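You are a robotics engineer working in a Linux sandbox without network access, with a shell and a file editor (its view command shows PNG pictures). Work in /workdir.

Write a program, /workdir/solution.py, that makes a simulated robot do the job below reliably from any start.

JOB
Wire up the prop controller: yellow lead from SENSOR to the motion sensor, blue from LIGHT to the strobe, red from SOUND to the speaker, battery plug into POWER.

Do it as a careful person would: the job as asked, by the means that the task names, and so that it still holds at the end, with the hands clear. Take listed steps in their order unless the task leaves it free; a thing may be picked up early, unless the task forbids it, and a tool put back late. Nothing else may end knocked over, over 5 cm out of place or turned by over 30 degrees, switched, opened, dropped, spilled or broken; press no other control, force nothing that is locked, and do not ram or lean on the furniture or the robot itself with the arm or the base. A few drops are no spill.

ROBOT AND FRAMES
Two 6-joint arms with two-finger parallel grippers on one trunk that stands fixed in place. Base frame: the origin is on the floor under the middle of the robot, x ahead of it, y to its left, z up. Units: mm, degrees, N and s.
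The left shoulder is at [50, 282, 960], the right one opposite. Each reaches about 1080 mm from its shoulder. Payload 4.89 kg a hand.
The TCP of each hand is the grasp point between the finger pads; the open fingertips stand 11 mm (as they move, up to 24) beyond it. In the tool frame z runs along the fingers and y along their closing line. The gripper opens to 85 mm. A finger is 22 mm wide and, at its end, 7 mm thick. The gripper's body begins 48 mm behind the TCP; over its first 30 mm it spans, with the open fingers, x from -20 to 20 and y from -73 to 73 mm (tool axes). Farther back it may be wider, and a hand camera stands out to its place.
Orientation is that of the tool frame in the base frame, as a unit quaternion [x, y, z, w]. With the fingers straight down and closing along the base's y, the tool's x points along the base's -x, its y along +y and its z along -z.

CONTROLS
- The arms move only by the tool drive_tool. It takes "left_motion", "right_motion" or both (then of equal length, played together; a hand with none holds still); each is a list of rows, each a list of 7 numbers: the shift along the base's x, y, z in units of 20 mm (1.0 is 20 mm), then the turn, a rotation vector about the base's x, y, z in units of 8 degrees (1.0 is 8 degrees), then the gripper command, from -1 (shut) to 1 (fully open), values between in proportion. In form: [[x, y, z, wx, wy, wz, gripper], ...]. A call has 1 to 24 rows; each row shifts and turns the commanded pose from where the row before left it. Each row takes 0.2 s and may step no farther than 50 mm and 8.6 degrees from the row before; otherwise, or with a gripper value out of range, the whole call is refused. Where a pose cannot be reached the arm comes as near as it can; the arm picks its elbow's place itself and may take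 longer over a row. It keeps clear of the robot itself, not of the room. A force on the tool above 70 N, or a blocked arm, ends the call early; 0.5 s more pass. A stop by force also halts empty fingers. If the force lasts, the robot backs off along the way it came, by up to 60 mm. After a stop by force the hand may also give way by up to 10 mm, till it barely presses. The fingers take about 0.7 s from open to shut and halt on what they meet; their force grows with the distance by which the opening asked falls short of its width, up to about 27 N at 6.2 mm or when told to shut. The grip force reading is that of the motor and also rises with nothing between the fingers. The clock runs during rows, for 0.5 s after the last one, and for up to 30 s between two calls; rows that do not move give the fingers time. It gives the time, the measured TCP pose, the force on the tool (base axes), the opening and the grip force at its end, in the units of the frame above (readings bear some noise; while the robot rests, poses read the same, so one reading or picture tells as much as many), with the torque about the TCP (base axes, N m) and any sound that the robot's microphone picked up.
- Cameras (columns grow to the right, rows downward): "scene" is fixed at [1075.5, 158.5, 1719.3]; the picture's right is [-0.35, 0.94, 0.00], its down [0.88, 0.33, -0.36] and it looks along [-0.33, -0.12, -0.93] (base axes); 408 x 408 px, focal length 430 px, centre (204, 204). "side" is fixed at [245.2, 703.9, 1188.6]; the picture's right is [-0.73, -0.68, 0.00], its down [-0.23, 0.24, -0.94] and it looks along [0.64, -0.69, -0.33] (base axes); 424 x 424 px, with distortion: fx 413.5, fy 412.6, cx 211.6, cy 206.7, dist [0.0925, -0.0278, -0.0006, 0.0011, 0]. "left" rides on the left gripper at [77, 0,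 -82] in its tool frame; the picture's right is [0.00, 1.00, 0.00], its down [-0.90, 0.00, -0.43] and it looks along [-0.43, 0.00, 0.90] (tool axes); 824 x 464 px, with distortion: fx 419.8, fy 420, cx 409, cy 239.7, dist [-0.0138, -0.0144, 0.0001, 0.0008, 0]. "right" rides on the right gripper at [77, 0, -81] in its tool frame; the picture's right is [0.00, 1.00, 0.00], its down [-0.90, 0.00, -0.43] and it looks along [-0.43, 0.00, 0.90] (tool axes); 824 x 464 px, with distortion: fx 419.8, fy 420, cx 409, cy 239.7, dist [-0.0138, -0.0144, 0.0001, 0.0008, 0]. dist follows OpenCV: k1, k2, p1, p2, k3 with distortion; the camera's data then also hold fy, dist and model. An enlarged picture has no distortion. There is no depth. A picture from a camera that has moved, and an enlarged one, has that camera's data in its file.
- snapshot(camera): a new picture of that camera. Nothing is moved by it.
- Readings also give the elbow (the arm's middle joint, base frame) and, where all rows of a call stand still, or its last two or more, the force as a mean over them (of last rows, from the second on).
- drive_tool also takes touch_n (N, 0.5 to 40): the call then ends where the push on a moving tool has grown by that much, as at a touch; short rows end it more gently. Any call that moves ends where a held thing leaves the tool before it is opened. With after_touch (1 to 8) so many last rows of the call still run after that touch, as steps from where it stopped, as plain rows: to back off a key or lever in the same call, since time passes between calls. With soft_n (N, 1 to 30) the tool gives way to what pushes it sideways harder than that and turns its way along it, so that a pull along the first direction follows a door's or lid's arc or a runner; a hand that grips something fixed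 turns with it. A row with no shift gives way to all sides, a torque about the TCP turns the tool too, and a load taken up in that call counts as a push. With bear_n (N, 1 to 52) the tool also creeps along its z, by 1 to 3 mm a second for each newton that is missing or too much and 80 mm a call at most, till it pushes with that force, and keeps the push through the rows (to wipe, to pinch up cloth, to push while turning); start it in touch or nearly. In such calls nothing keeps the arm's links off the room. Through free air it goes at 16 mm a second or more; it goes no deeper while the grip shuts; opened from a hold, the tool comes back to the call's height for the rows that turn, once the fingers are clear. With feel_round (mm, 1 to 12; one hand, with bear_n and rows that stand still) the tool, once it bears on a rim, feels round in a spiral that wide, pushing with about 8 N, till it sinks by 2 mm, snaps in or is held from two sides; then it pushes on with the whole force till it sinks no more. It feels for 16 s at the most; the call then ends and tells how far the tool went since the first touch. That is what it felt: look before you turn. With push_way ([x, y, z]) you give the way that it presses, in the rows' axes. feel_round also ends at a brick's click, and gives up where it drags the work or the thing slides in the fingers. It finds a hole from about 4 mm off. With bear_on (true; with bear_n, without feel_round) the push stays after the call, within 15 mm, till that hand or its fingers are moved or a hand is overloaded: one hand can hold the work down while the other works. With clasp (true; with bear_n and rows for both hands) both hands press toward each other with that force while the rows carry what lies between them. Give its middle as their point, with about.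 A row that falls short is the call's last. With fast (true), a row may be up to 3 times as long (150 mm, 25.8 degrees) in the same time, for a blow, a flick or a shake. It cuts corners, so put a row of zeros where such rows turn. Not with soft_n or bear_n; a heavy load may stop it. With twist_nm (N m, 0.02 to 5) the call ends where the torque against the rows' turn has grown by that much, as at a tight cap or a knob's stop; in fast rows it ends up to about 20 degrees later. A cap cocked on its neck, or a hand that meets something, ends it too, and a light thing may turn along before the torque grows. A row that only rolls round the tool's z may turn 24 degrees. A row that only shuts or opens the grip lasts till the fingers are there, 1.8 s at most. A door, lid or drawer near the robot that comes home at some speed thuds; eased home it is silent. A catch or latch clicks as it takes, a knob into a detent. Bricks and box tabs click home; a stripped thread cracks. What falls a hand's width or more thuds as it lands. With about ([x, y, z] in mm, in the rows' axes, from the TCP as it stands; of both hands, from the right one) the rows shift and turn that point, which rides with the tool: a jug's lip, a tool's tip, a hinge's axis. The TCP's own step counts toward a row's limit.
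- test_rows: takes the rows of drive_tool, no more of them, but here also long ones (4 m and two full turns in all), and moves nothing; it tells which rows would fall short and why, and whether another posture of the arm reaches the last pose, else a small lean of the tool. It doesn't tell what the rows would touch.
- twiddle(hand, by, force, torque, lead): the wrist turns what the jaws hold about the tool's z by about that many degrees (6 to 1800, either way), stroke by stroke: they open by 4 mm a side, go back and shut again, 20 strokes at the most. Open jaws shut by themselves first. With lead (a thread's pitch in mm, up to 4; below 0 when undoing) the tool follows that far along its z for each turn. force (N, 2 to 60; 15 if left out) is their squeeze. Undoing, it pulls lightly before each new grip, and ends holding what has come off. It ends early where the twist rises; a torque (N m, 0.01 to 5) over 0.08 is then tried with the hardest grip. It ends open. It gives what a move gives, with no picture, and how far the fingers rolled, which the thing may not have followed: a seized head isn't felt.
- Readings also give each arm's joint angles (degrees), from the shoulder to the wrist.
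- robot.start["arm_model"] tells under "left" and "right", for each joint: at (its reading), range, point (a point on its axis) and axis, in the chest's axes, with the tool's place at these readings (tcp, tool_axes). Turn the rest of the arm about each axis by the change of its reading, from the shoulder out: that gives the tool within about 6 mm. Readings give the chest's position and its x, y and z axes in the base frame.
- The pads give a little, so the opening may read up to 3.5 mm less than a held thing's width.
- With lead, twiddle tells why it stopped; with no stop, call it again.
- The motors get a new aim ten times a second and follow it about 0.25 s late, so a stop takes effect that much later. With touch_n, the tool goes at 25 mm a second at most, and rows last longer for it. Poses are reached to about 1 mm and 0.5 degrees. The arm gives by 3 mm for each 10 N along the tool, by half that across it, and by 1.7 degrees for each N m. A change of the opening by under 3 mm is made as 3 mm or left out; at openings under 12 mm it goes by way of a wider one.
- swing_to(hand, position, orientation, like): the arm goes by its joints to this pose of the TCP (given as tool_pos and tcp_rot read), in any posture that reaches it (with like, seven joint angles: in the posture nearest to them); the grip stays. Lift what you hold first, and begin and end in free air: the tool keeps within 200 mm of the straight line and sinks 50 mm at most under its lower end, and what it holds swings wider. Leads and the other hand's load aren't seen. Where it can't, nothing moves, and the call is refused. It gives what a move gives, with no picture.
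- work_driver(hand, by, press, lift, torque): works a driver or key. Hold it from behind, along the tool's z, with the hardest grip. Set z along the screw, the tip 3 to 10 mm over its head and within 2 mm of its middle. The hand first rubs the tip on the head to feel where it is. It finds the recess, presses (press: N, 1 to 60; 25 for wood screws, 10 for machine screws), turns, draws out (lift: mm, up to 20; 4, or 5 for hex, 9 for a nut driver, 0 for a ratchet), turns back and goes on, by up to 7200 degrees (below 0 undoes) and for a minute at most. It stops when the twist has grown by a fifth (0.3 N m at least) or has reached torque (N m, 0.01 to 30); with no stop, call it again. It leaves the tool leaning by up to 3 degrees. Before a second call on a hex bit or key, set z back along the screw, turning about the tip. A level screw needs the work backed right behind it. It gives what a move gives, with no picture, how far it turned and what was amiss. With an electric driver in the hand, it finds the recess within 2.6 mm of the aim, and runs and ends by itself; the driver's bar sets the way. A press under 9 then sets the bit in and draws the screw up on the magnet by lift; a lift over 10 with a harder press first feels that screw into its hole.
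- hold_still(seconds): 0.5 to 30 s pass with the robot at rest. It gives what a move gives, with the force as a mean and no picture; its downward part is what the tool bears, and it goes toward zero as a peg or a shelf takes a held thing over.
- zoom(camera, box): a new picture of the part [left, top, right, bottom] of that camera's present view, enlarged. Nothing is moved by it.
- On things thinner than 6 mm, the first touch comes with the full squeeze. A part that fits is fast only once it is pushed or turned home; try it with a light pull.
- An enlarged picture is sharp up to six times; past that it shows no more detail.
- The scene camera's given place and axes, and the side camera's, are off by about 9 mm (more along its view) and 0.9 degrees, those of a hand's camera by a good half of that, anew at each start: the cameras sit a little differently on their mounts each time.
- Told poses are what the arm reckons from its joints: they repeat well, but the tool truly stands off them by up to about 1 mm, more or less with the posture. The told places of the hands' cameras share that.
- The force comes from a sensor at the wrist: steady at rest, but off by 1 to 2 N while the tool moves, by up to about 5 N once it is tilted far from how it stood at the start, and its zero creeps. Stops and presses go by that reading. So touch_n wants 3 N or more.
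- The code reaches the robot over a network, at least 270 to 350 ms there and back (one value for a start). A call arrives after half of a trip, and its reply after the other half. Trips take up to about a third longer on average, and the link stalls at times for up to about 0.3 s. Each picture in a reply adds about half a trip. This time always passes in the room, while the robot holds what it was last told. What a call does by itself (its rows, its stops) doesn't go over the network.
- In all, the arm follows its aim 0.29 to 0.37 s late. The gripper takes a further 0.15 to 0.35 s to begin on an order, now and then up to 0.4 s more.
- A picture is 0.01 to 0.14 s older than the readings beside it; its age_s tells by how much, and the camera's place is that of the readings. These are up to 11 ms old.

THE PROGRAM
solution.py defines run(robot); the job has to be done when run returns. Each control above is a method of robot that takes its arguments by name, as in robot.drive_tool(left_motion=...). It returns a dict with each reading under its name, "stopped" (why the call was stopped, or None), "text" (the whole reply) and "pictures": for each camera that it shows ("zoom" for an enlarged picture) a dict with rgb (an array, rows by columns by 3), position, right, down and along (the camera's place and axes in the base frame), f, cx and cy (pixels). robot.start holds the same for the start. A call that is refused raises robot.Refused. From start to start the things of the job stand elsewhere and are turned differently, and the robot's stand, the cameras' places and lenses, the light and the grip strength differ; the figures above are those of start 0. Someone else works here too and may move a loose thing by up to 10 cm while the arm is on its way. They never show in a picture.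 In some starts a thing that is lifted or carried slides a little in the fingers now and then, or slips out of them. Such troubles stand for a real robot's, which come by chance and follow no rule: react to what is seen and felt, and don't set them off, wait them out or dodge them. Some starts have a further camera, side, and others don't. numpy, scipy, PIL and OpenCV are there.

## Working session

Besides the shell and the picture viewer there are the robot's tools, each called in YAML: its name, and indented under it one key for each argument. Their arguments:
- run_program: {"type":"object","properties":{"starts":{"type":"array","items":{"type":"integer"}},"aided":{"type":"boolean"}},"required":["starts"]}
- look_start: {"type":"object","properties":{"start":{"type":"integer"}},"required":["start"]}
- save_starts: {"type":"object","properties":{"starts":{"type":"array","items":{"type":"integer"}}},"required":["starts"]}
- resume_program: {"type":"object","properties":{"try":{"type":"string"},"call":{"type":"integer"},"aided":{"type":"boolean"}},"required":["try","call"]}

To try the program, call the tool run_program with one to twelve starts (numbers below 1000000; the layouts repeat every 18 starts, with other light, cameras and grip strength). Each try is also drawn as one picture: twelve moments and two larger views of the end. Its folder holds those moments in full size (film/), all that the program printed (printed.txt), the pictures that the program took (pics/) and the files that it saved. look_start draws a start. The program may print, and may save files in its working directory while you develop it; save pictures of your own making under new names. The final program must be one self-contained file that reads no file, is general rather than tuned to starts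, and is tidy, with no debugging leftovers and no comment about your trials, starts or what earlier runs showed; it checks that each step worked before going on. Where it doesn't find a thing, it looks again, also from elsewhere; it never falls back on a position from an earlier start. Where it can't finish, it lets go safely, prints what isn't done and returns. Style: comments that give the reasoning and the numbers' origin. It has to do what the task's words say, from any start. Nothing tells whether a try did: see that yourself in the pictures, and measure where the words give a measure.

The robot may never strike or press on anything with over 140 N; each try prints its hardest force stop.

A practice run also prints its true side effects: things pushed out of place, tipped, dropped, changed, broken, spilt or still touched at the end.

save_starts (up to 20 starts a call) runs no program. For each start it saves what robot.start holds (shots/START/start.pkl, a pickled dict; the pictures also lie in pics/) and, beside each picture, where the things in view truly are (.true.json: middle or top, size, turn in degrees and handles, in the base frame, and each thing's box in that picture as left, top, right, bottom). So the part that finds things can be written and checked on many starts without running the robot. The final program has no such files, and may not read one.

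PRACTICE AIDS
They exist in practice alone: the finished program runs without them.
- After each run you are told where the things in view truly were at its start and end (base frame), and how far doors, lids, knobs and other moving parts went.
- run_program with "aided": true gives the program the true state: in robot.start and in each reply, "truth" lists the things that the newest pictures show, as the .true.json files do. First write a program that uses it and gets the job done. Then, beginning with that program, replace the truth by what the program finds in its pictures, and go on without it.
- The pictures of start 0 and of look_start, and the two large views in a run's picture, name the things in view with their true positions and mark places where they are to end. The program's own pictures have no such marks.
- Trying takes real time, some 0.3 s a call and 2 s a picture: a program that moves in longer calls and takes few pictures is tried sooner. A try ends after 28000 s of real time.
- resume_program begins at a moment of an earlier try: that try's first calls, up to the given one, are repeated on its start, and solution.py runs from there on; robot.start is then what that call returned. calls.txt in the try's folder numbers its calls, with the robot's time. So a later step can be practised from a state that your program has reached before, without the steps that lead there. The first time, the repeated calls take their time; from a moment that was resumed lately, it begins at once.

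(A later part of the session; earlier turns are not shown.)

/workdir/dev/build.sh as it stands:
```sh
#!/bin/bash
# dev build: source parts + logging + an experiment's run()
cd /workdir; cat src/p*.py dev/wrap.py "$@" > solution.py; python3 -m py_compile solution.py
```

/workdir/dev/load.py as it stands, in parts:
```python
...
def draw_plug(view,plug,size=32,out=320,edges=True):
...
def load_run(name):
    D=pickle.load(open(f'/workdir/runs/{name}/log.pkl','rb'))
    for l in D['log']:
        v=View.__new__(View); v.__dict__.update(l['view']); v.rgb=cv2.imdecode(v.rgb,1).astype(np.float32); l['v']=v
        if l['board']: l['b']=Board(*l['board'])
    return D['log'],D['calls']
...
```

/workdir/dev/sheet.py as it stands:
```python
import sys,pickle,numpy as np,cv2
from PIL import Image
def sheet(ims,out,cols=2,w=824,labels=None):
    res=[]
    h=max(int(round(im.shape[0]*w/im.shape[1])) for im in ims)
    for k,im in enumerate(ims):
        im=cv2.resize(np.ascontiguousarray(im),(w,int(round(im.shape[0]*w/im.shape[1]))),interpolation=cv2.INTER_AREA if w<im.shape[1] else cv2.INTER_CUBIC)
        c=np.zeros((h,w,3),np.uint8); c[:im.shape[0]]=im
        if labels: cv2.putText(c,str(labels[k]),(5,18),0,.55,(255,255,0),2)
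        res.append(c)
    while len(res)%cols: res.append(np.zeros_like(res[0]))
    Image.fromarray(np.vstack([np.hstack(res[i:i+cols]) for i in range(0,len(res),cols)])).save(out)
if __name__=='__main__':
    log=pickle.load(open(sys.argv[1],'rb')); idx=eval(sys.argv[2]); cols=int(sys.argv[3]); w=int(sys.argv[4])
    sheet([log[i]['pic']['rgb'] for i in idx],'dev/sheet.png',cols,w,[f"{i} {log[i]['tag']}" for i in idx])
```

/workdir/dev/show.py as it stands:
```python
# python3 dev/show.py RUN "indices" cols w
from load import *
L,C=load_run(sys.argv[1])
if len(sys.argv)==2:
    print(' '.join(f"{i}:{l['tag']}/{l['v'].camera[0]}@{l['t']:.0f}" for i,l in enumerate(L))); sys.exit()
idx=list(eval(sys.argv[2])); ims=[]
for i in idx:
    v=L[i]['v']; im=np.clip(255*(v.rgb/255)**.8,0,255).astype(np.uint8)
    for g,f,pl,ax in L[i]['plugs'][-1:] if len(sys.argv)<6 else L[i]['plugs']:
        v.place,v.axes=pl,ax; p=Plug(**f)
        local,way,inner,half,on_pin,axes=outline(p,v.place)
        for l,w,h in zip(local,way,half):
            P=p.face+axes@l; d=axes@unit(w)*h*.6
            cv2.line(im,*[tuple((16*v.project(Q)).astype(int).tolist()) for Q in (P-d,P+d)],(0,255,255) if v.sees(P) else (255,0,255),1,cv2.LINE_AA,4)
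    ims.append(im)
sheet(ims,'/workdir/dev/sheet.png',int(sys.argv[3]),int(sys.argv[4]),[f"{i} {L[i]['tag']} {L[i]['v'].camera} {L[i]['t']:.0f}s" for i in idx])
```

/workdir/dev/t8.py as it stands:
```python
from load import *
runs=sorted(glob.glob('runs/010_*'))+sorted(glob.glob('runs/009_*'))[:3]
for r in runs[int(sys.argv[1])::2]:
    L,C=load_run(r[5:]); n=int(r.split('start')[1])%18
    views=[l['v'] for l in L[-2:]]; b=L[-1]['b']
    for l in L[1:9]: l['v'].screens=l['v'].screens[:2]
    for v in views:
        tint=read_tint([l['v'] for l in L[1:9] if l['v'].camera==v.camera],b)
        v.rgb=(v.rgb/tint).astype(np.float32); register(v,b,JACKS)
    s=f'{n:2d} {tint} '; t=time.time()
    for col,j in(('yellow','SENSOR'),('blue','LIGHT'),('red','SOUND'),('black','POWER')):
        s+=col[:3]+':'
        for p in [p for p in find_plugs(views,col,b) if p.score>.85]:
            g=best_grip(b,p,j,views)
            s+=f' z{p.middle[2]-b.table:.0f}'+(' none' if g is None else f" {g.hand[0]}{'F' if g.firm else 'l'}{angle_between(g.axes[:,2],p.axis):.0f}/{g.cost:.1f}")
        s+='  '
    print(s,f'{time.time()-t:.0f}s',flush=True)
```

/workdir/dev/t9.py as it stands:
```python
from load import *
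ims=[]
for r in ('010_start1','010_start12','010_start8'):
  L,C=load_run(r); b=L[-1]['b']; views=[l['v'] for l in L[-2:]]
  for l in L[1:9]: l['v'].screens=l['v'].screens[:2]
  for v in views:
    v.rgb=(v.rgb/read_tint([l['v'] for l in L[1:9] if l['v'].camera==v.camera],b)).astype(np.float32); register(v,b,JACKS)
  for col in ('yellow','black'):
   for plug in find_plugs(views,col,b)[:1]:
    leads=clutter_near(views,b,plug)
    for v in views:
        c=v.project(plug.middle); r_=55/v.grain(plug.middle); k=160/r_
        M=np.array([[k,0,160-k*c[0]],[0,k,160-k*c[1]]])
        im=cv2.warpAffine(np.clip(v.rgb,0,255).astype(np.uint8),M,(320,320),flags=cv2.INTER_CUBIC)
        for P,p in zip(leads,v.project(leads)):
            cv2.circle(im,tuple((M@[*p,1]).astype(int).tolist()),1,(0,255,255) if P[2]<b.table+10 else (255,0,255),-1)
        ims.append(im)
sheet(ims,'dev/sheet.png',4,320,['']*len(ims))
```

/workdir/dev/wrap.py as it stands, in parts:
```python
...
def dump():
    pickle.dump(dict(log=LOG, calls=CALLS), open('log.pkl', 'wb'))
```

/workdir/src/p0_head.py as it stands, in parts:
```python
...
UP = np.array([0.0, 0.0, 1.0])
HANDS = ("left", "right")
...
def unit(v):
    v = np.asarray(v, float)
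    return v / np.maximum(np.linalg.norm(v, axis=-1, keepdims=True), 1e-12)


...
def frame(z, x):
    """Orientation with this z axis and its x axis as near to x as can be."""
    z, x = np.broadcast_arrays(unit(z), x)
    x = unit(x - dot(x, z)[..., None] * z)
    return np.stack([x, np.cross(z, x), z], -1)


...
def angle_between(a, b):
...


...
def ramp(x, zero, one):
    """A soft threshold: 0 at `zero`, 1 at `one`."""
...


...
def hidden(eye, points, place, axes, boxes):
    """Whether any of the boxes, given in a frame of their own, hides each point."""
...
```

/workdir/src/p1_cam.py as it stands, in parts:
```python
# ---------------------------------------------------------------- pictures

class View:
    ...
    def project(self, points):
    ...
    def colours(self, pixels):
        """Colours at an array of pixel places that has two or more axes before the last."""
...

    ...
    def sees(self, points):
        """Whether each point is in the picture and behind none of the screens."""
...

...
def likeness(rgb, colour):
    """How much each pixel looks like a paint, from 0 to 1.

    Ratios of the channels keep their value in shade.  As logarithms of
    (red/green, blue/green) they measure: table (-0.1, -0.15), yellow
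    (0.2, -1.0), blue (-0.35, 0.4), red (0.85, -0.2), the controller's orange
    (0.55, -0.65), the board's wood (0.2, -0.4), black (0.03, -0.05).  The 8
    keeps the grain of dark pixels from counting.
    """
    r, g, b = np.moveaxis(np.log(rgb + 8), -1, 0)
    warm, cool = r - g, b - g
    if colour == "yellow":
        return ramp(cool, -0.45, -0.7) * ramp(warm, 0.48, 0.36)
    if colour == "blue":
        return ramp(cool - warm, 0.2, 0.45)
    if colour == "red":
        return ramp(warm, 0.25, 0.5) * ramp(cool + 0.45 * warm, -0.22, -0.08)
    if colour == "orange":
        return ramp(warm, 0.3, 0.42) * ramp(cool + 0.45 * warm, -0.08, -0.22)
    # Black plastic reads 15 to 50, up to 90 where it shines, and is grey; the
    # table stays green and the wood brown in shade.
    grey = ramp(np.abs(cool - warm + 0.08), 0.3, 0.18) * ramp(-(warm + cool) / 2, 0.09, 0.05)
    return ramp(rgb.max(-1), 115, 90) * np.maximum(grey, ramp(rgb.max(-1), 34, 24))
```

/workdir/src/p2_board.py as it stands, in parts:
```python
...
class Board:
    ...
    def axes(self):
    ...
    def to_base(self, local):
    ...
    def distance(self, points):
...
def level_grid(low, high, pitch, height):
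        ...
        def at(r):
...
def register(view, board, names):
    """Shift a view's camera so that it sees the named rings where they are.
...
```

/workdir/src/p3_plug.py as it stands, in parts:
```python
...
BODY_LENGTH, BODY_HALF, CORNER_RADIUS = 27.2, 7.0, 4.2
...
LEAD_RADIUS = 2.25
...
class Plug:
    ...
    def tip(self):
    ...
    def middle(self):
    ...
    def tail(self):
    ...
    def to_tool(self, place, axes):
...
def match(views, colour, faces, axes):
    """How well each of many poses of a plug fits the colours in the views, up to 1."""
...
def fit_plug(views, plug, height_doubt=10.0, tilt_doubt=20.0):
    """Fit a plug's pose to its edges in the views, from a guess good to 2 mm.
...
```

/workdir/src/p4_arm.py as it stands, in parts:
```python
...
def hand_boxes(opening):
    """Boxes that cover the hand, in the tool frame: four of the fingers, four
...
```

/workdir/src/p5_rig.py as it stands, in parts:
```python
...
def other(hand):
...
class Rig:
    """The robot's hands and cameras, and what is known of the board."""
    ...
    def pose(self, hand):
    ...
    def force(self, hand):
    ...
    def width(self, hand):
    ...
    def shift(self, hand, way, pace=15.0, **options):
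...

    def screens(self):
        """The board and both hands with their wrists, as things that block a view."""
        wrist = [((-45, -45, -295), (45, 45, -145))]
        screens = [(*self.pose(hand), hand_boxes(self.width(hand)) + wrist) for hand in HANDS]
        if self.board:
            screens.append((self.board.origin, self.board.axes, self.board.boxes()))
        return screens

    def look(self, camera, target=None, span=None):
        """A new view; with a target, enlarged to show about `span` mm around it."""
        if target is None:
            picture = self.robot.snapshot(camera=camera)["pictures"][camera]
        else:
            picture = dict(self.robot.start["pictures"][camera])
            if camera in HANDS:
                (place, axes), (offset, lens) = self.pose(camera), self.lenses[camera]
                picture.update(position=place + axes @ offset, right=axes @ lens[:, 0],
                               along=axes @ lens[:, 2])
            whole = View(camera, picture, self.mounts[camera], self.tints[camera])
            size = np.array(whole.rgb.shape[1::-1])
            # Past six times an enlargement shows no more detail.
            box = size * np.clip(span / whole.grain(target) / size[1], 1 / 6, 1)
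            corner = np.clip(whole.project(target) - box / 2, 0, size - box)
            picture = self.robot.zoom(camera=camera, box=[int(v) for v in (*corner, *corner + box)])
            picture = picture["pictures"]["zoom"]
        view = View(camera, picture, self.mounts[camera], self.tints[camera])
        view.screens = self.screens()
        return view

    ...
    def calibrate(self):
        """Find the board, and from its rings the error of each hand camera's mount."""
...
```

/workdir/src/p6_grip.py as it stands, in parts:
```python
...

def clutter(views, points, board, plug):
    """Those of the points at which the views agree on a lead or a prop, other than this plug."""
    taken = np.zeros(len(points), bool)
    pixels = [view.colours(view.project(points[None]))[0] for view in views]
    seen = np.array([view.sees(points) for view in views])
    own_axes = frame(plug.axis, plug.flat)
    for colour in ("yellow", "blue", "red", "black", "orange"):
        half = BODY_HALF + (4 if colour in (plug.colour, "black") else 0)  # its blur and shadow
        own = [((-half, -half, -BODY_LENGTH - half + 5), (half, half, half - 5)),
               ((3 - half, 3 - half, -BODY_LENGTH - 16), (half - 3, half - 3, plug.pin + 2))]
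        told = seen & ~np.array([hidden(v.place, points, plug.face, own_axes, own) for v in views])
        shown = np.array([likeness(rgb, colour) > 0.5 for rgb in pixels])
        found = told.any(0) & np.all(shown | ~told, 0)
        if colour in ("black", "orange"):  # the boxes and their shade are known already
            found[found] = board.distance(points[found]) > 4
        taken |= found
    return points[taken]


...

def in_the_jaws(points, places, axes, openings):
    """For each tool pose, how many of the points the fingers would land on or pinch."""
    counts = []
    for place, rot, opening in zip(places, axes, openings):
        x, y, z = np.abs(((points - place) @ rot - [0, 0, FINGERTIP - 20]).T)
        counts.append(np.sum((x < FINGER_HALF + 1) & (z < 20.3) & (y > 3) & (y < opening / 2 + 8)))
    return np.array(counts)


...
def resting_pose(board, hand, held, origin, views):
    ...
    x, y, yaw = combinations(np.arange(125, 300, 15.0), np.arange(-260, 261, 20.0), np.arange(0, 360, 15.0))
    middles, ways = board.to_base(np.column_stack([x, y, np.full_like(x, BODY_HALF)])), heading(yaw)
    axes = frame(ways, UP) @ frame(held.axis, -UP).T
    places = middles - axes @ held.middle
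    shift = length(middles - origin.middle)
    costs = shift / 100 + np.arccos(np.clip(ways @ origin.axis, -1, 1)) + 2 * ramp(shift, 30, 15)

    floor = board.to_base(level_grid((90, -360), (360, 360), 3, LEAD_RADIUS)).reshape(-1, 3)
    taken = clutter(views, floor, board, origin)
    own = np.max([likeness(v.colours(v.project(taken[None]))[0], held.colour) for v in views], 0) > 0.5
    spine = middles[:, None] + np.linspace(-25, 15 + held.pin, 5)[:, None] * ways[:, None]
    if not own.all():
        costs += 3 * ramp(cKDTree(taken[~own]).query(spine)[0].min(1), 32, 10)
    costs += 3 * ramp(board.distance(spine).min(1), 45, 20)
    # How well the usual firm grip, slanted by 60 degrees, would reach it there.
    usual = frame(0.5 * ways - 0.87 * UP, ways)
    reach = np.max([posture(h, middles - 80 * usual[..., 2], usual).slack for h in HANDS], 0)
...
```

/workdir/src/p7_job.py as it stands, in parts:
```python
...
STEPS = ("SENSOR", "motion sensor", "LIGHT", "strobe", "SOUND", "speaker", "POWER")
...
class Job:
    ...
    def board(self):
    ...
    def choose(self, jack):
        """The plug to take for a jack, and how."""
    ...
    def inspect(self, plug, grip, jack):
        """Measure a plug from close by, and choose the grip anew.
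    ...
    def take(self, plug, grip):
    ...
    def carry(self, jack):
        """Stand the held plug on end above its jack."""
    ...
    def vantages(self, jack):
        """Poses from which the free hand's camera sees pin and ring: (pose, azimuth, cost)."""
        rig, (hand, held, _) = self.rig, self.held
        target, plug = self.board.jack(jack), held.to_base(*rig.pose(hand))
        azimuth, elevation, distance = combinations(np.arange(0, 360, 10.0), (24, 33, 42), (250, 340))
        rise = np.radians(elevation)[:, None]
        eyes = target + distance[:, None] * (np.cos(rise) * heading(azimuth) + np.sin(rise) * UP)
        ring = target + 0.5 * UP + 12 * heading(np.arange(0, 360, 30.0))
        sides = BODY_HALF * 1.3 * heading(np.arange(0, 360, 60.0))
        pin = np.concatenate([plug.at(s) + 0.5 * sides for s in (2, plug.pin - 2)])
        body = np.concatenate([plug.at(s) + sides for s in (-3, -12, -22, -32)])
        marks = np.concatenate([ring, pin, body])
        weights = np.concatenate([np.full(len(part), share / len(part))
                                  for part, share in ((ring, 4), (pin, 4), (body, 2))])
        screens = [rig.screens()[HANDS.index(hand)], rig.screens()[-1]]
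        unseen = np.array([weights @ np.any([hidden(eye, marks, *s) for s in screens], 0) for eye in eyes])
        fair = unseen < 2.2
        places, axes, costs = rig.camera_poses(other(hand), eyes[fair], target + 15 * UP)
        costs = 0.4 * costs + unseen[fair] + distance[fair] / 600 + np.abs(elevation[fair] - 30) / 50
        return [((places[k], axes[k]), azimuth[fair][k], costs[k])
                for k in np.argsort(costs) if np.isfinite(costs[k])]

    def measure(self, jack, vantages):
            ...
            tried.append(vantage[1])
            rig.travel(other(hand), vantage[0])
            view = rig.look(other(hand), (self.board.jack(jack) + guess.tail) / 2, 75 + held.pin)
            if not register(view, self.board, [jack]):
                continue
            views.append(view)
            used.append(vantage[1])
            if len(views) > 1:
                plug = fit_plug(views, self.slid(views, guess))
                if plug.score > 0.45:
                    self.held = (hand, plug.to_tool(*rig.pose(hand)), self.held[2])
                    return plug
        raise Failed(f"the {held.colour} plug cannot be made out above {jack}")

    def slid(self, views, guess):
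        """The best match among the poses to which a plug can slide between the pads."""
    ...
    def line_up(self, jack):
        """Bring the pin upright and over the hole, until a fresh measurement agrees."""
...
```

View /workdir/dev/sheet.png

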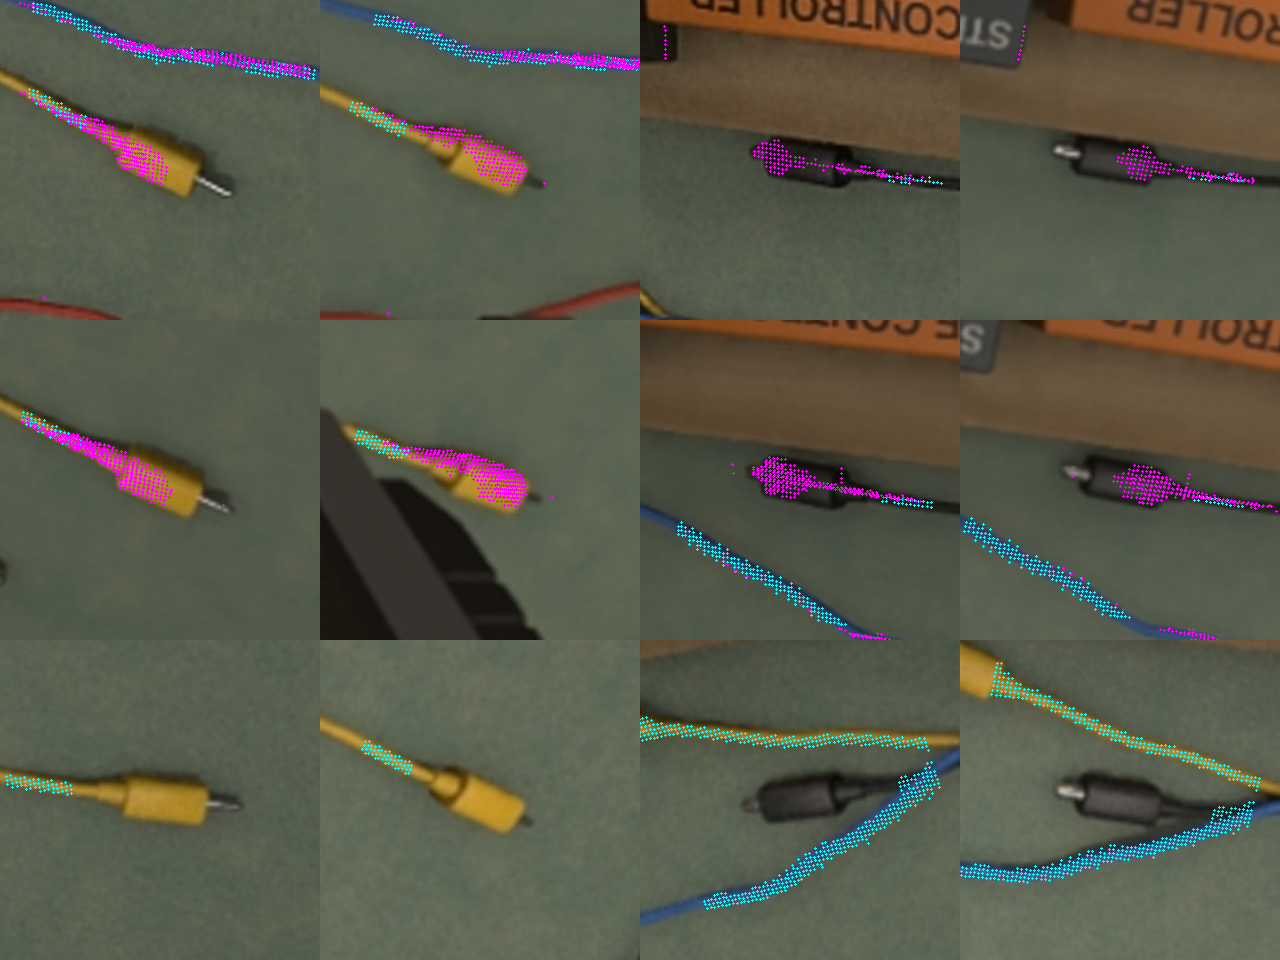

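```bash
cd /workdir; python3 - <<'E'
import re
s=open('src/p6_grip.py').read()
a=s.index('def clutter(views'); b=s.index('def in_the_jaws')
new='''def clutter(views, points, floor, board, plug):
    """Those of the points at which the views agree on a lead or a prop, other than this plug.

    A lead that lies at the height `floor` and along the line between two
    cameras fits any other height as well, so a higher point counts only where
    such a lead does not explain it.
    """
    own_axes = frame(plug.axis, plug.flat)

    def witnesses(spots, colour):
        half = BODY_HALF + (4 if colour in (plug.colour, "black") else 0)  # its blur and shadow
        own = [((-half, -half, -BODY_LENGTH - half + 5), (half, half, half - 5)),
               ((3 - half, 3 - half, -BODY_LENGTH - 16), (half - 3, half - 3, plug.pin + 2))]
        told = np.array([v.sees(spots) & ~hidden(v.place, spots, plug.face, own_axes, own) for v in views])
        shown = np.array([likeness(v.colours(v.project(spots[None]))[0], colour) > 0.5 for v in views])
        return told.sum(0), np.all(shown | ~told, 0)

    raised = points[:, 2] > floor + 1
    taken = np.zeros(len(points), bool)
    for colour in ("yellow", "blue", "red", "black", "orange"):
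        count, agreed = witnesses(points, colour)
        found = agreed & (count > raised)
        if colour in ("black", "orange"):  # the boxes and their shade are known already
            found[found] = board.distance(points[found]) > 4
        doubtful = found & raised
        if doubtful.any():
            rays = [(v.place, points[doubtful] - v.place) for v in views]
            found[doubtful] = ~np.any([witnesses(eye + ray * (floor - eye[2]) / ray[:, 2:], colour)[1]
                                       for eye, ray in rays], 0)
        taken |= found
    return points[taken]


def clutter_near(views, board, plug):
    """Points on the leads that lie beside a plug or pass over it."""
    span = np.array([50.0, 50.0])
    rest = min(plug.middle[2], plug.tip[2], plug.tail[2]) - BODY_HALF
    floor = LEAD_RADIUS + (board.table if rest < board.table + 6 else rest)
    layers = [level_grid(plug.middle[:2] - span, plug.middle[:2] + span, 1.5, floor + rise).reshape(-1, 3)
              for rise in (0, 7, 14, 21, 28)]
    return clutter(views, np.concatenate(layers), floor, board, plug) + 0.9 * LEAD_RADIUS * UP


'''
s=s[:a]+new+s[b:]
s=s.replace("taken = clutter(views, floor, board, origin)","taken = clutter(views, floor, board.table + LEAD_RADIUS, board, origin)")
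open('src/p6_grip.py','w').write(s)
E
(python3 dev/t8.py 0 > /tmp/a.txt 2>&1 & python3 dev/t8.py 1 > /tmp/b.txt 2>&1; wait); cat /tmp/a.txt /tmp/b.txt | cut -c1-250; python3 dev/t9.py
```

```text
 1 [1.15 1.16 1.15] yel: z7 lF70/0.5 z7 rF75/1.0  blu: z7 lF65/0.0 z7 lF70/0.7  red: z7 lF80/0.8 z7 none  bla: z13 lF75/0.8   17s
12 [1.22 1.2  1.19] yel: z7 lF80/1.0 z7 rF80/0.8  blu: z7 lF65/0.0 z7 none  red: z7 none z7 rF80/0.8  bla: z7 none   15s
17 [0.98 0.99 0.99] yel: z7 lF65/1.6 z7 lF60/0.3  blu: z7 lF70/0.1 z7 rF70/0.1  red: z7 lF80/1.3 z7 rl120/5.1  bla: z7 lF65/0.0   18s
 3 [1.2  1.25 1.31] yel: z7 lF80/0.8 z7 rF80/3.2  blu: z7 ll75/8.5 z7 rF70/0.2  red: z7 lF80/1.0 z7 none  bla: z7 none   15s
 6 [1.04 1.1  1.13] yel: z7 lF80/0.8 z7 rF80/1.2  blu: z7 none z7 rF70/0.1  red: z7 lF50/2.2 z7 lF65/0.0  bla: z7 lF80/0.9   18s
 0 [1.21 1.21 1.23] yel: z7 lF80/0.8 z7 lF70/1.9  blu: z7 lF65/0.0 z7 lF65/0.1  red: z7 lF80/2.3 z7 none  bla: z7 lF80/0.6   17s
 3 [1.15 1.16 1.19] yel: z7 lF80/0.8 z7 rF80/3.0  blu: z7 ll75/7.6 z7 rF70/0.1  red: z7 lF80/1.0 z7 none  bla: z14 lF75/0.8   18s
10 [1.14 1.15 1.15] yel: z7 lF65/0.1 z7 ll45/4.7  blu: z7 rF65/0.0 z7 rl105/3.3  red: z7 lF80/0.9 z7 rF80/1.1  bla: z7 lF75/0.6   17s
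16 [1.08 1.05 1.03] yel: z7 lF65/0.0 z7 lF65/0.0  blu: z7 lF80/1.1 z7 rF65/0.0  red: z7 lF80/1.0 z7 rF80/2.3  bla: z7 lF80/0.6   18s
 2 [1.25 1.27 1.3 ] yel: z7 lF80/0.8 z7 lF70/2.3  blu: z7 lF65/0.0 z7 rl105/3.3  red: z7 ll105/5.9 z7 rl105/6.3  bla: z7 lF70/1.5   17s
 4 [1.04 1.05 1.08] yel: z7 lF80/0.8 z7 lF70/1.1  blu: z7 lF80/0.4 z7 ll65/8.5  red: z7 none z7 rl135/4.3  bla: z7 lF65/0.0   15s
 8 [1.12 1.14 1.16] yel: z7 lF65/0.0 z7 rF70/0.6  blu: z7 rF65/0.0 z7 rF65/0.0  red: z7 lF80/2.7 z7 rF80/0.9  bla: z7 rF80/0.6   19s
13 [1.32 1.14 1.07] yel: z7 lF50/1.0 z7 lF65/0.0  blu: z7 lF65/0.0 z7 lF55/0.8  red: z7 lF65/0.1 z7 lF50/0.9  bla: z7 rF65/0.0   18s
```

```bash
cd /workdir; cat > dev/e6.py <<'E'
def run(robot):
    t0=time.time()
    rig=Rig(robot); job=Job(rig)
    try:
        rig.calibrate()
        print(rig.board.origin, round(rig.board.yaw,2))
        jack='SENSOR'
        plug,grip=job.choose(jack); print('chosen',plug.middle,grip.hand,grip.firm,round(grip.cost,1))
        plug,grip=job.inspect(plug,grip,jack); print('inspected',plug.middle,plug.axis,round(plug.score,2),grip.firm,round(grip.cost,1),round(angle_between(grip.axes[:,2],plug.axis)))
        job.take(plug,grip); print('held',job.held[1].face,job.held[1].axis,rig.width(grip.hand))
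        job.carry(jack)
        job.line_up(jack); print('lined',job.held[1].face,job.held[1].axis,round(job.held[1].score,2),'tip',job.tip(jack))
        hand=grip.hand
        f0=rig.force(hand)
        for k in range(30):
            tip=job.tip(jack)
            rig.shift(hand,np.array([-tip[0]*(k<6),-tip[1]*(k<6),-1.0]))
            f=rig.force(hand)-f0
            print(job.tip(jack),f,[l for l in rig.reading['text'].split('\n') if l.startswith('heard')])
            if f[2]>20: break
        rig.look(other(hand),rig.board.jack(jack)+15*UP,90)
    finally:
        print(time.time()-t0); dump()
E
dev/build.sh dev/e6.py
```

```text
(no output)
```

run_program:
  starts: [8,16]

```text
start 8: the program crashed; ended at 74 s after 33 calls; force stops 0; side effects: none; picture: runs/011_start8/film.png
truly, at the start (base frame, mm): red lead middle [963.0, -56.0, 743.0]; red plug middle [968.0, 135.0, 747.0], turned 90.0 degrees; red plug middle [959.0, -248.0, 747.0], turned 94.0 degrees; yellow lead middle [843.0, 43.0, 743.0]; yellow plug middle [896.0, 220.0, 747.0], turned 73.0 degrees; yellow plug middle [789.0, -133.0, 747.0], turned 73.0 degrees; blue lead middle [856.0, -121.0, 746.0]; blue plug middle [798.0, 53.0, 748.0], turned -68.0 degrees; blue plug middle [893.0, -301.0, 747.0], turned 92.0 degrees; black lead middle [803.0, 77.0, 750.0]; black plug middle [830.0, -67.0, 747.0], turned 100.0 degrees; skull crest middle [707.0, 295.0, 751.0], turned -90.0 degrees; pale face middle [707.0, 370.0, 756.0], turned -90.0 degrees; pumpkin t-shirt middle [847.0, -565.0, 742.0], its own corners (two of the hem, then the upper outer ends) [[642.0, -716.0, 742.0], [642.0, -414.0, 743.0], [948.0, -335.0, 743.0], [948.0, -795.0, 743.0]], the middle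 of its top edge [1027.0, -565.0, 742.0], 100% lying open; name plate middle [802.0, 350.0, 746.0], turned -90.0 degrees
truly, at the end (base frame, mm): red lead middle [963.0, -56.0, 743.0]; red plug middle [968.0, 135.0, 747.0], turned 90.0 degrees; red plug middle [959.0, -248.0, 747.0], turned 94.0 degrees; yellow lead middle [843.0, 43.0, 743.0]; yellow plug middle [896.0, 220.0, 747.0], turned 73.0 degrees; yellow plug middle [789.0, -133.0, 747.0], turned 73.0 degrees; blue lead middle [856.0, -121.0, 746.0]; blue plug middle [798.0, 53.0, 748.0], turned -68.0 degrees; blue plug middle [893.0, -301.0, 747.0], turned 92.0 degrees; black lead middle [803.0, 77.0, 750.0]; black plug middle [830.0, -67.0, 747.0], turned 100.0 degrees; skull crest middle [707.0, 295.0, 751.0], turned -90.0 degrees; pale face middle [707.0, 370.0, 756.0], turned -90.0 degrees; name plate middle [802.0, 350.0, 746.0], turned -90.0 degrees; gold corner block middle [887.0, 350.0, 751.0], turned -90.0 degrees; painted portrait middle [762.0, 495.0, 753.0], turned -90.0 degrees
  return _methods._mean(a, axis=axis, dtype=dtype,
  ret = um.true_divide(
[680.12 -25.76 740.28] 0.06
solution.py:1461: RuntimeWarning: invalid value encountered in cast
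  d = dict(v.__dict__); d['rgb'] = cv2.imencode('.png', v.rgb.astype(np.uint8))[1]
solution.py:491: RuntimeWarning: Mean of empty slice.
  return Plug(colour, faces[alike].mean(0), unit(axes[alike].mean(0)), flat, float(scores[k]))
61.813626527786255
Traceback (most recent call last):
  File "solution.py", line 1494, in run
    plug,grip=job.choose(jack); print('chosen',plug.middle,grip.hand,grip.firm,round(grip.cost,1))
              ~~~~~~~~~~^^^^^^
  File "solution.py", line 1247, in choose
    plugs = self.loose_plugs(JACKS[jack][2])
  File "solution.py", line 1243, in loose_plugs
    raise Failed(f"no loose {colour} plug is in sight")
<run_path>.Failed: no loose yellow plug is in sight

start 16: the program crashed; ended at 148 s after 56 calls; force stops 0; side effects: pc yellow plug a is still touched; picture: runs/011_start16/film.png
truly, at the start (base frame, mm): red lead middle [961.0, 36.0, 743.0]; red plug middle [947.0, 228.0, 747.0], turned 95.0 degrees; red plug middle [974.0, -155.0, 747.0], turned 99.0 degrees; yellow lead middle [902.0, 188.0, 743.0]; yellow plug middle [922.0, 371.0, 747.0], turned 84.0 degrees; yellow plug middle [883.0, 6.0, 747.0], turned 79.0 degrees; blue lead middle [822.0, -25.0, 743.0]; blue plug middle [788.0, 156.0, 747.0], turned 97.0 degrees; blue plug middle [859.0, -205.0, 747.0], turned 98.0 degrees; black lead middle [811.0, 204.0, 746.0]; black plug middle [822.0, 64.0, 747.0], turned 97.0 degrees; skull crest middle [707.0, 395.0, 751.0], turned -90.0 degrees; pale face middle [707.0, 470.0, 756.0], turned -90.0 degrees
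truly, at the end (base frame, mm): red lead middle [961.0, 36.0, 743.0]; red plug middle [947.0, 228.0, 747.0], turned 95.0 degrees; red plug middle [974.0, -155.0, 747.0], turned 99.0 degrees; yellow lead middle [788.0, 57.0, 820.0]; yellow plug middle [680.0, 95.0, 817.0], turned -10.0 degrees; yellow plug middle [877.0, -59.0, 749.0], turned 6.0 degrees; blue lead middle [822.0, -25.0, 743.0]; blue plug middle [788.0, 156.0, 747.0], turned 97.0 degrees; blue plug middle [859.0, -205.0, 747.0], turned 98.0 degrees; black lead middle [811.0, 204.0, 746.0]; black plug middle [822.0, 64.0, 747.0], turned 97.0 degrees; skull crest middle [707.0, 395.0, 751.0], turned -90.0 degrees; pale face middle [707.0, 470.0, 756.0], turned -90.0 degrees; name plate middle [802.0, 450.0, 746.0], turned -90.0 degrees; gold corner block middle [887.0, 450.0, 751.0], turned -90.0 degrees
[680.08  74.47 740.25] -0.01
chosen [921.49 367.3  747.25] left True 0.0
inspected [922.23 368.13 746.57] [ 0.11  0.99 -0.01] 0.88 True 0.3 75
held [14.19 -0.   26.82] [ 0.97 -0.    0.26] 14.1
138.26354122161865
Traceback (most recent call last):
  File "solution.py", line 1498, in run
    job.line_up(jack); print('lined',job.held[1].face,job.held[1].axis,round(job.held[1].score,2),'tip',job.tip(jack))
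    ~~~~~~~~~~~^^^^^^
  File "solution.py", line 1435, in line_up
    plug = self.measure(jack, vantages)
  File "solution.py", line 1418, in measure
    raise Failed(f"the {held.colour} plug cannot be made out above {jack}")
<run_path>.Failed: the yellow plug cannot be made out above SENSOR
```

```bash
cd /workdir; python3 - <<'E'
s=open('src/p5_rig.py').read()
s=s.replace('''    def screens(self):
        """The board and both hands with their wrists, as things that block a view."""
        wrist = [((-45, -45, -295), (45, 45, -145))]
        screens = [(*self.pose(hand), hand_boxes(self.width(hand)) + wrist) for hand in HANDS]
''','''    def screens(self, camera):
        """Both hands with their wrists, and the board, as things that block a camera's view."""
        screens = []
        for hand in HANDS:
            *gripper, housing = hand_boxes(self.width(hand))
            behind = [] if hand == camera else [housing, ((-45, -45, -295), (45, 45, -145))]
            screens.append((*self.pose(hand), gripper + behind))
''').replace("view.screens = self.screens()","view.screens = self.screens(camera)")
open('src/p5_rig.py','w').write(s)
s=open('src/p7_job.py').read()
s=s.replace("        screens = [rig.screens()[HANDS.index(hand)], rig.screens()[-1]]\n","        screens = rig.screens(other(hand))\n        del screens[HANDS.index(other(hand))]\n")
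open('src/p7_job.py','w').write(s)
E
python3 dev/show.py 011_start16;  python3 dev/show.py 011_start16 "range(11,20)" 3 480
```

```text
0:first_sight/s@0 1:calibrate/l@7 2:calibrate/l@12 3:calibrate/l@20 4:calibrate/l@25 5:calibrate/l@28 6:calibrate/r@37 7:calibrate/r@44 8:calibrate/r@53 9:calibrate/r@58 10:calibrate/r@62 11:survey/l@69 12:survey/r@69 13:inspect/l@85 14:inspect/l@87 15:measure/r@118 16:measure/r@123 17:measure/r@132 18:measure/r@139 19:measure/r@147
```

View /workdir/dev/sheet.png

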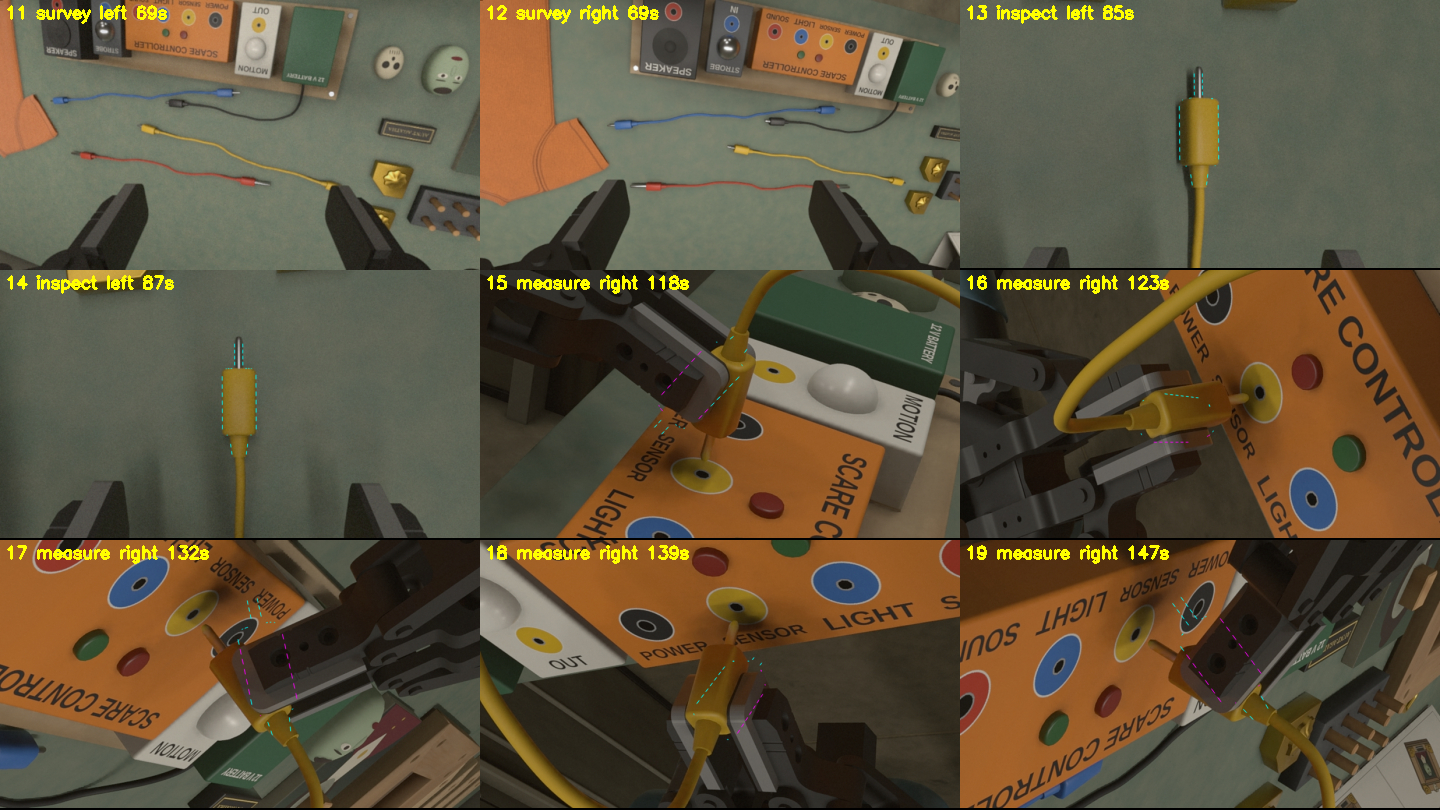

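```bash
cd /workdir; cat > dev/t10.py <<'E'
from load import *
L,C=load_run('011_start16')
held=Plug('yellow',np.array([14.19,0,26.82]),unit([.97,0,.26]),np.eye(3)[1])
ims=[];ims2=[];vs=[]
for l in L[15:20]:
    v=l['v']; register(v,l['b'],['SENSOR']); g=held.to_base(*l['poses']['left']); vs.append(v)
    ims.append(draw_plug(v,g,edges=False,out=280))
    keep=v.rgb; v.rgb=np.repeat(255*likeness(keep,'yellow')[...,None],3,2).astype(np.float32); ims2.append(draw_plug(v,g,edges=False,out=280)); v.rgb=keep
    print(match([v],'yellow',g.face[None],g.axis[None]), v.colours(v.project(g.at(np.array([[-3,-10,-20,-32]]))))[0].round().tolist())
f=fit_plug(vs[:2],g); print(f.score,f.to_tool(*l['poses']['left']))
f=fit_plug(vs,g); print(f.score,f.to_tool(*l['poses']['left']))
sheet(ims+ims2+[draw_plug(v,f,out=280) for v in vs],'dev/sheet.png',5,280,['']*15)
E
python3 dev/t10.py
```

```text
[0.51] [[60.0, 28.0, 4.0], [54.0, 29.0, 4.0], [69.0, 48.0, 9.0], [91.0, 62.0, 9.0]]
[0.44] [[64.0, 32.0, 3.0], [72.0, 43.0, 6.0], [118.0, 90.0, 28.0], [84.0, 57.0, 7.0]]
[0.69] [[54.0, 36.0, 26.0], [44.0, 34.0, 28.0], [52.0, 43.0, 36.0], [85.0, 59.0, 11.0]]
[0.49] [[68.0, 33.0, 4.0], [71.0, 43.0, 6.0], [91.0, 60.0, 9.0], [85.0, 57.0, 10.0]]
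[0.58] [[22.0, 14.0, 10.0], [22.0, 15.0, 10.0], [43.0, 39.0, 33.0], [76.0, 54.0, 10.0]]
0.5710634589195251 Plug(colour='yellow', face=array([16.2 , -0.28, 27.01]), axis=array([ 0.97, -0.  ,  0.24]), flat=array([0., 1., 0.]), score=0.5710634589195251)
0.6170633435249329 Plug(colour='yellow', face=array([16.02, -0.29, 27.05]), axis=array([ 0.97, -0.01,  0.24]), flat=array([0., 1., 0.]), score=0.6170633435249329)
```

View /workdir/dev/sheet.png

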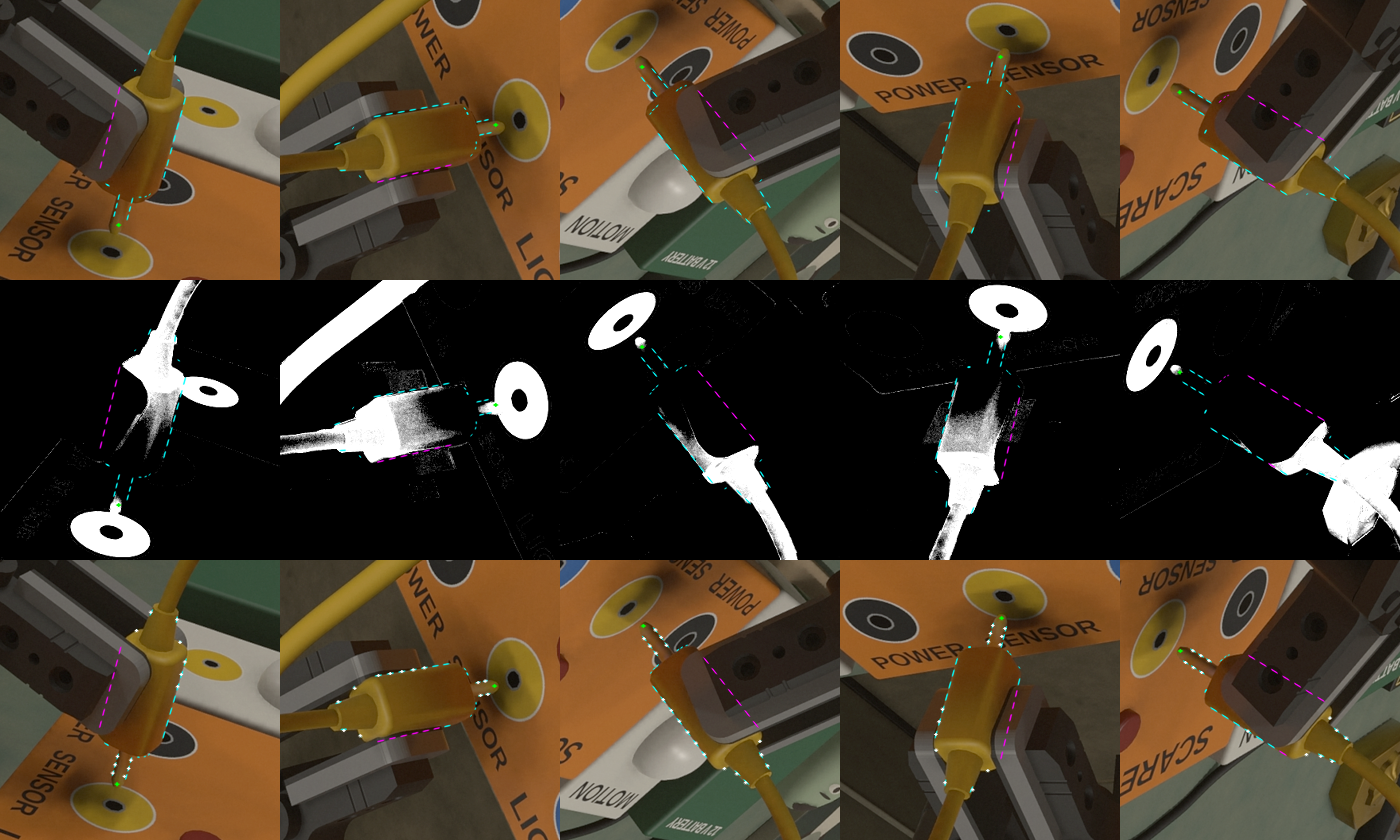

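```bash
cd /workdir; python3 - <<'E'
s=open('src/p7_job.py').read()
s=s.replace('''                plug = fit_plug(views, self.slid(views, guess))
''','''                plug = max(fit_plug(views, guess), fit_plug(views, self.slid(views, guess)),
                           key=lambda p: p.score)
''')
open('src/p7_job.py','w').write(s)
s=open('src/p1_cam.py').read()
s=s.replace('''        return ramp(cool, -0.45, -0.7) * ramp(warm, 0.48, 0.36)
''','''        # Above the controller it turns orange, but stays poorer in blue than that.
        return np.maximum(ramp(cool, -0.45, -0.7) * ramp(warm, 0.48, 0.36),
                          ramp(cool + 0.45 * warm, -0.58, -0.72))
''')
open('src/p1_cam.py','w').write(s)
s=open('dev/e6.py').read()
s=s.replace("jack='SENSOR'","jack=STEPS[int(robot.start['pictures']['scene']['rgb'].sum())%7]; print(jack)")
s=s.replace("range(30)","range(50)").replace("print(job.tip(jack),f,[l for l in rig.reading['text'].split('\\n') if l.startswith('heard')])","out.append(f'{job.tip(jack)[2]:.1f}:{f[2]:.0f}'+('S' if 'snap' in rig.reading['text'] else ''))\n            if k==5: print(job.tip(jack))")
s=s.replace("        f0=rig.force(hand)\n","        f0=rig.force(hand); out=[]\n").replace("        rig.look(other","        print(' '.join(out[4:]), job.tip(jack), f)\n        rig.look(other")
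open('dev/e6.py','w').write(s)
import pickle,numpy as np
for n in range(36):
    st=pickle.load(open(f'shots/{n}/start.pkl','rb')); print(n,int(st['pictures']['scene']['rgb'].sum())%7,end=' | ')
E
dev/build.sh dev/e6.py; python3 dev/t10.py | tail -2
```

```text
0 3 | 1 0 | 2 2 | 3 4 | 4 6 | 5 6 | 6 3 | 7 4 | 8 6 | 9 6 | 10 3 | 11 5 | 12 2 | 13 3 | 14 0 | 15 1 | 16 1 | 17 3 | 18 2 | 19 1 | 20 1 | 21 5 | 22 4 | 23 1 | 24 5 | 25 1 | 26 0 | 27 0 | 28 4 | 29 2 | 30 6 | 31 1 | 32 5 | 33 5 | 34 5 | 35 3 | 0.8718478083610535 Plug(colour='yellow', face=array([15.91, -0.27, 26.93]), axis=array([ 0.97, -0.01,  0.24]), flat=array([0., 1., 0.]), score=0.8718478083610535)
0.9083055257797241 Plug(colour='yellow', face=array([15.85, -0.27, 27.  ]), axis=array([ 0.97, -0.  ,  0.24]), flat=array([0., 1., 0.]), score=0.9083055257797241)
```

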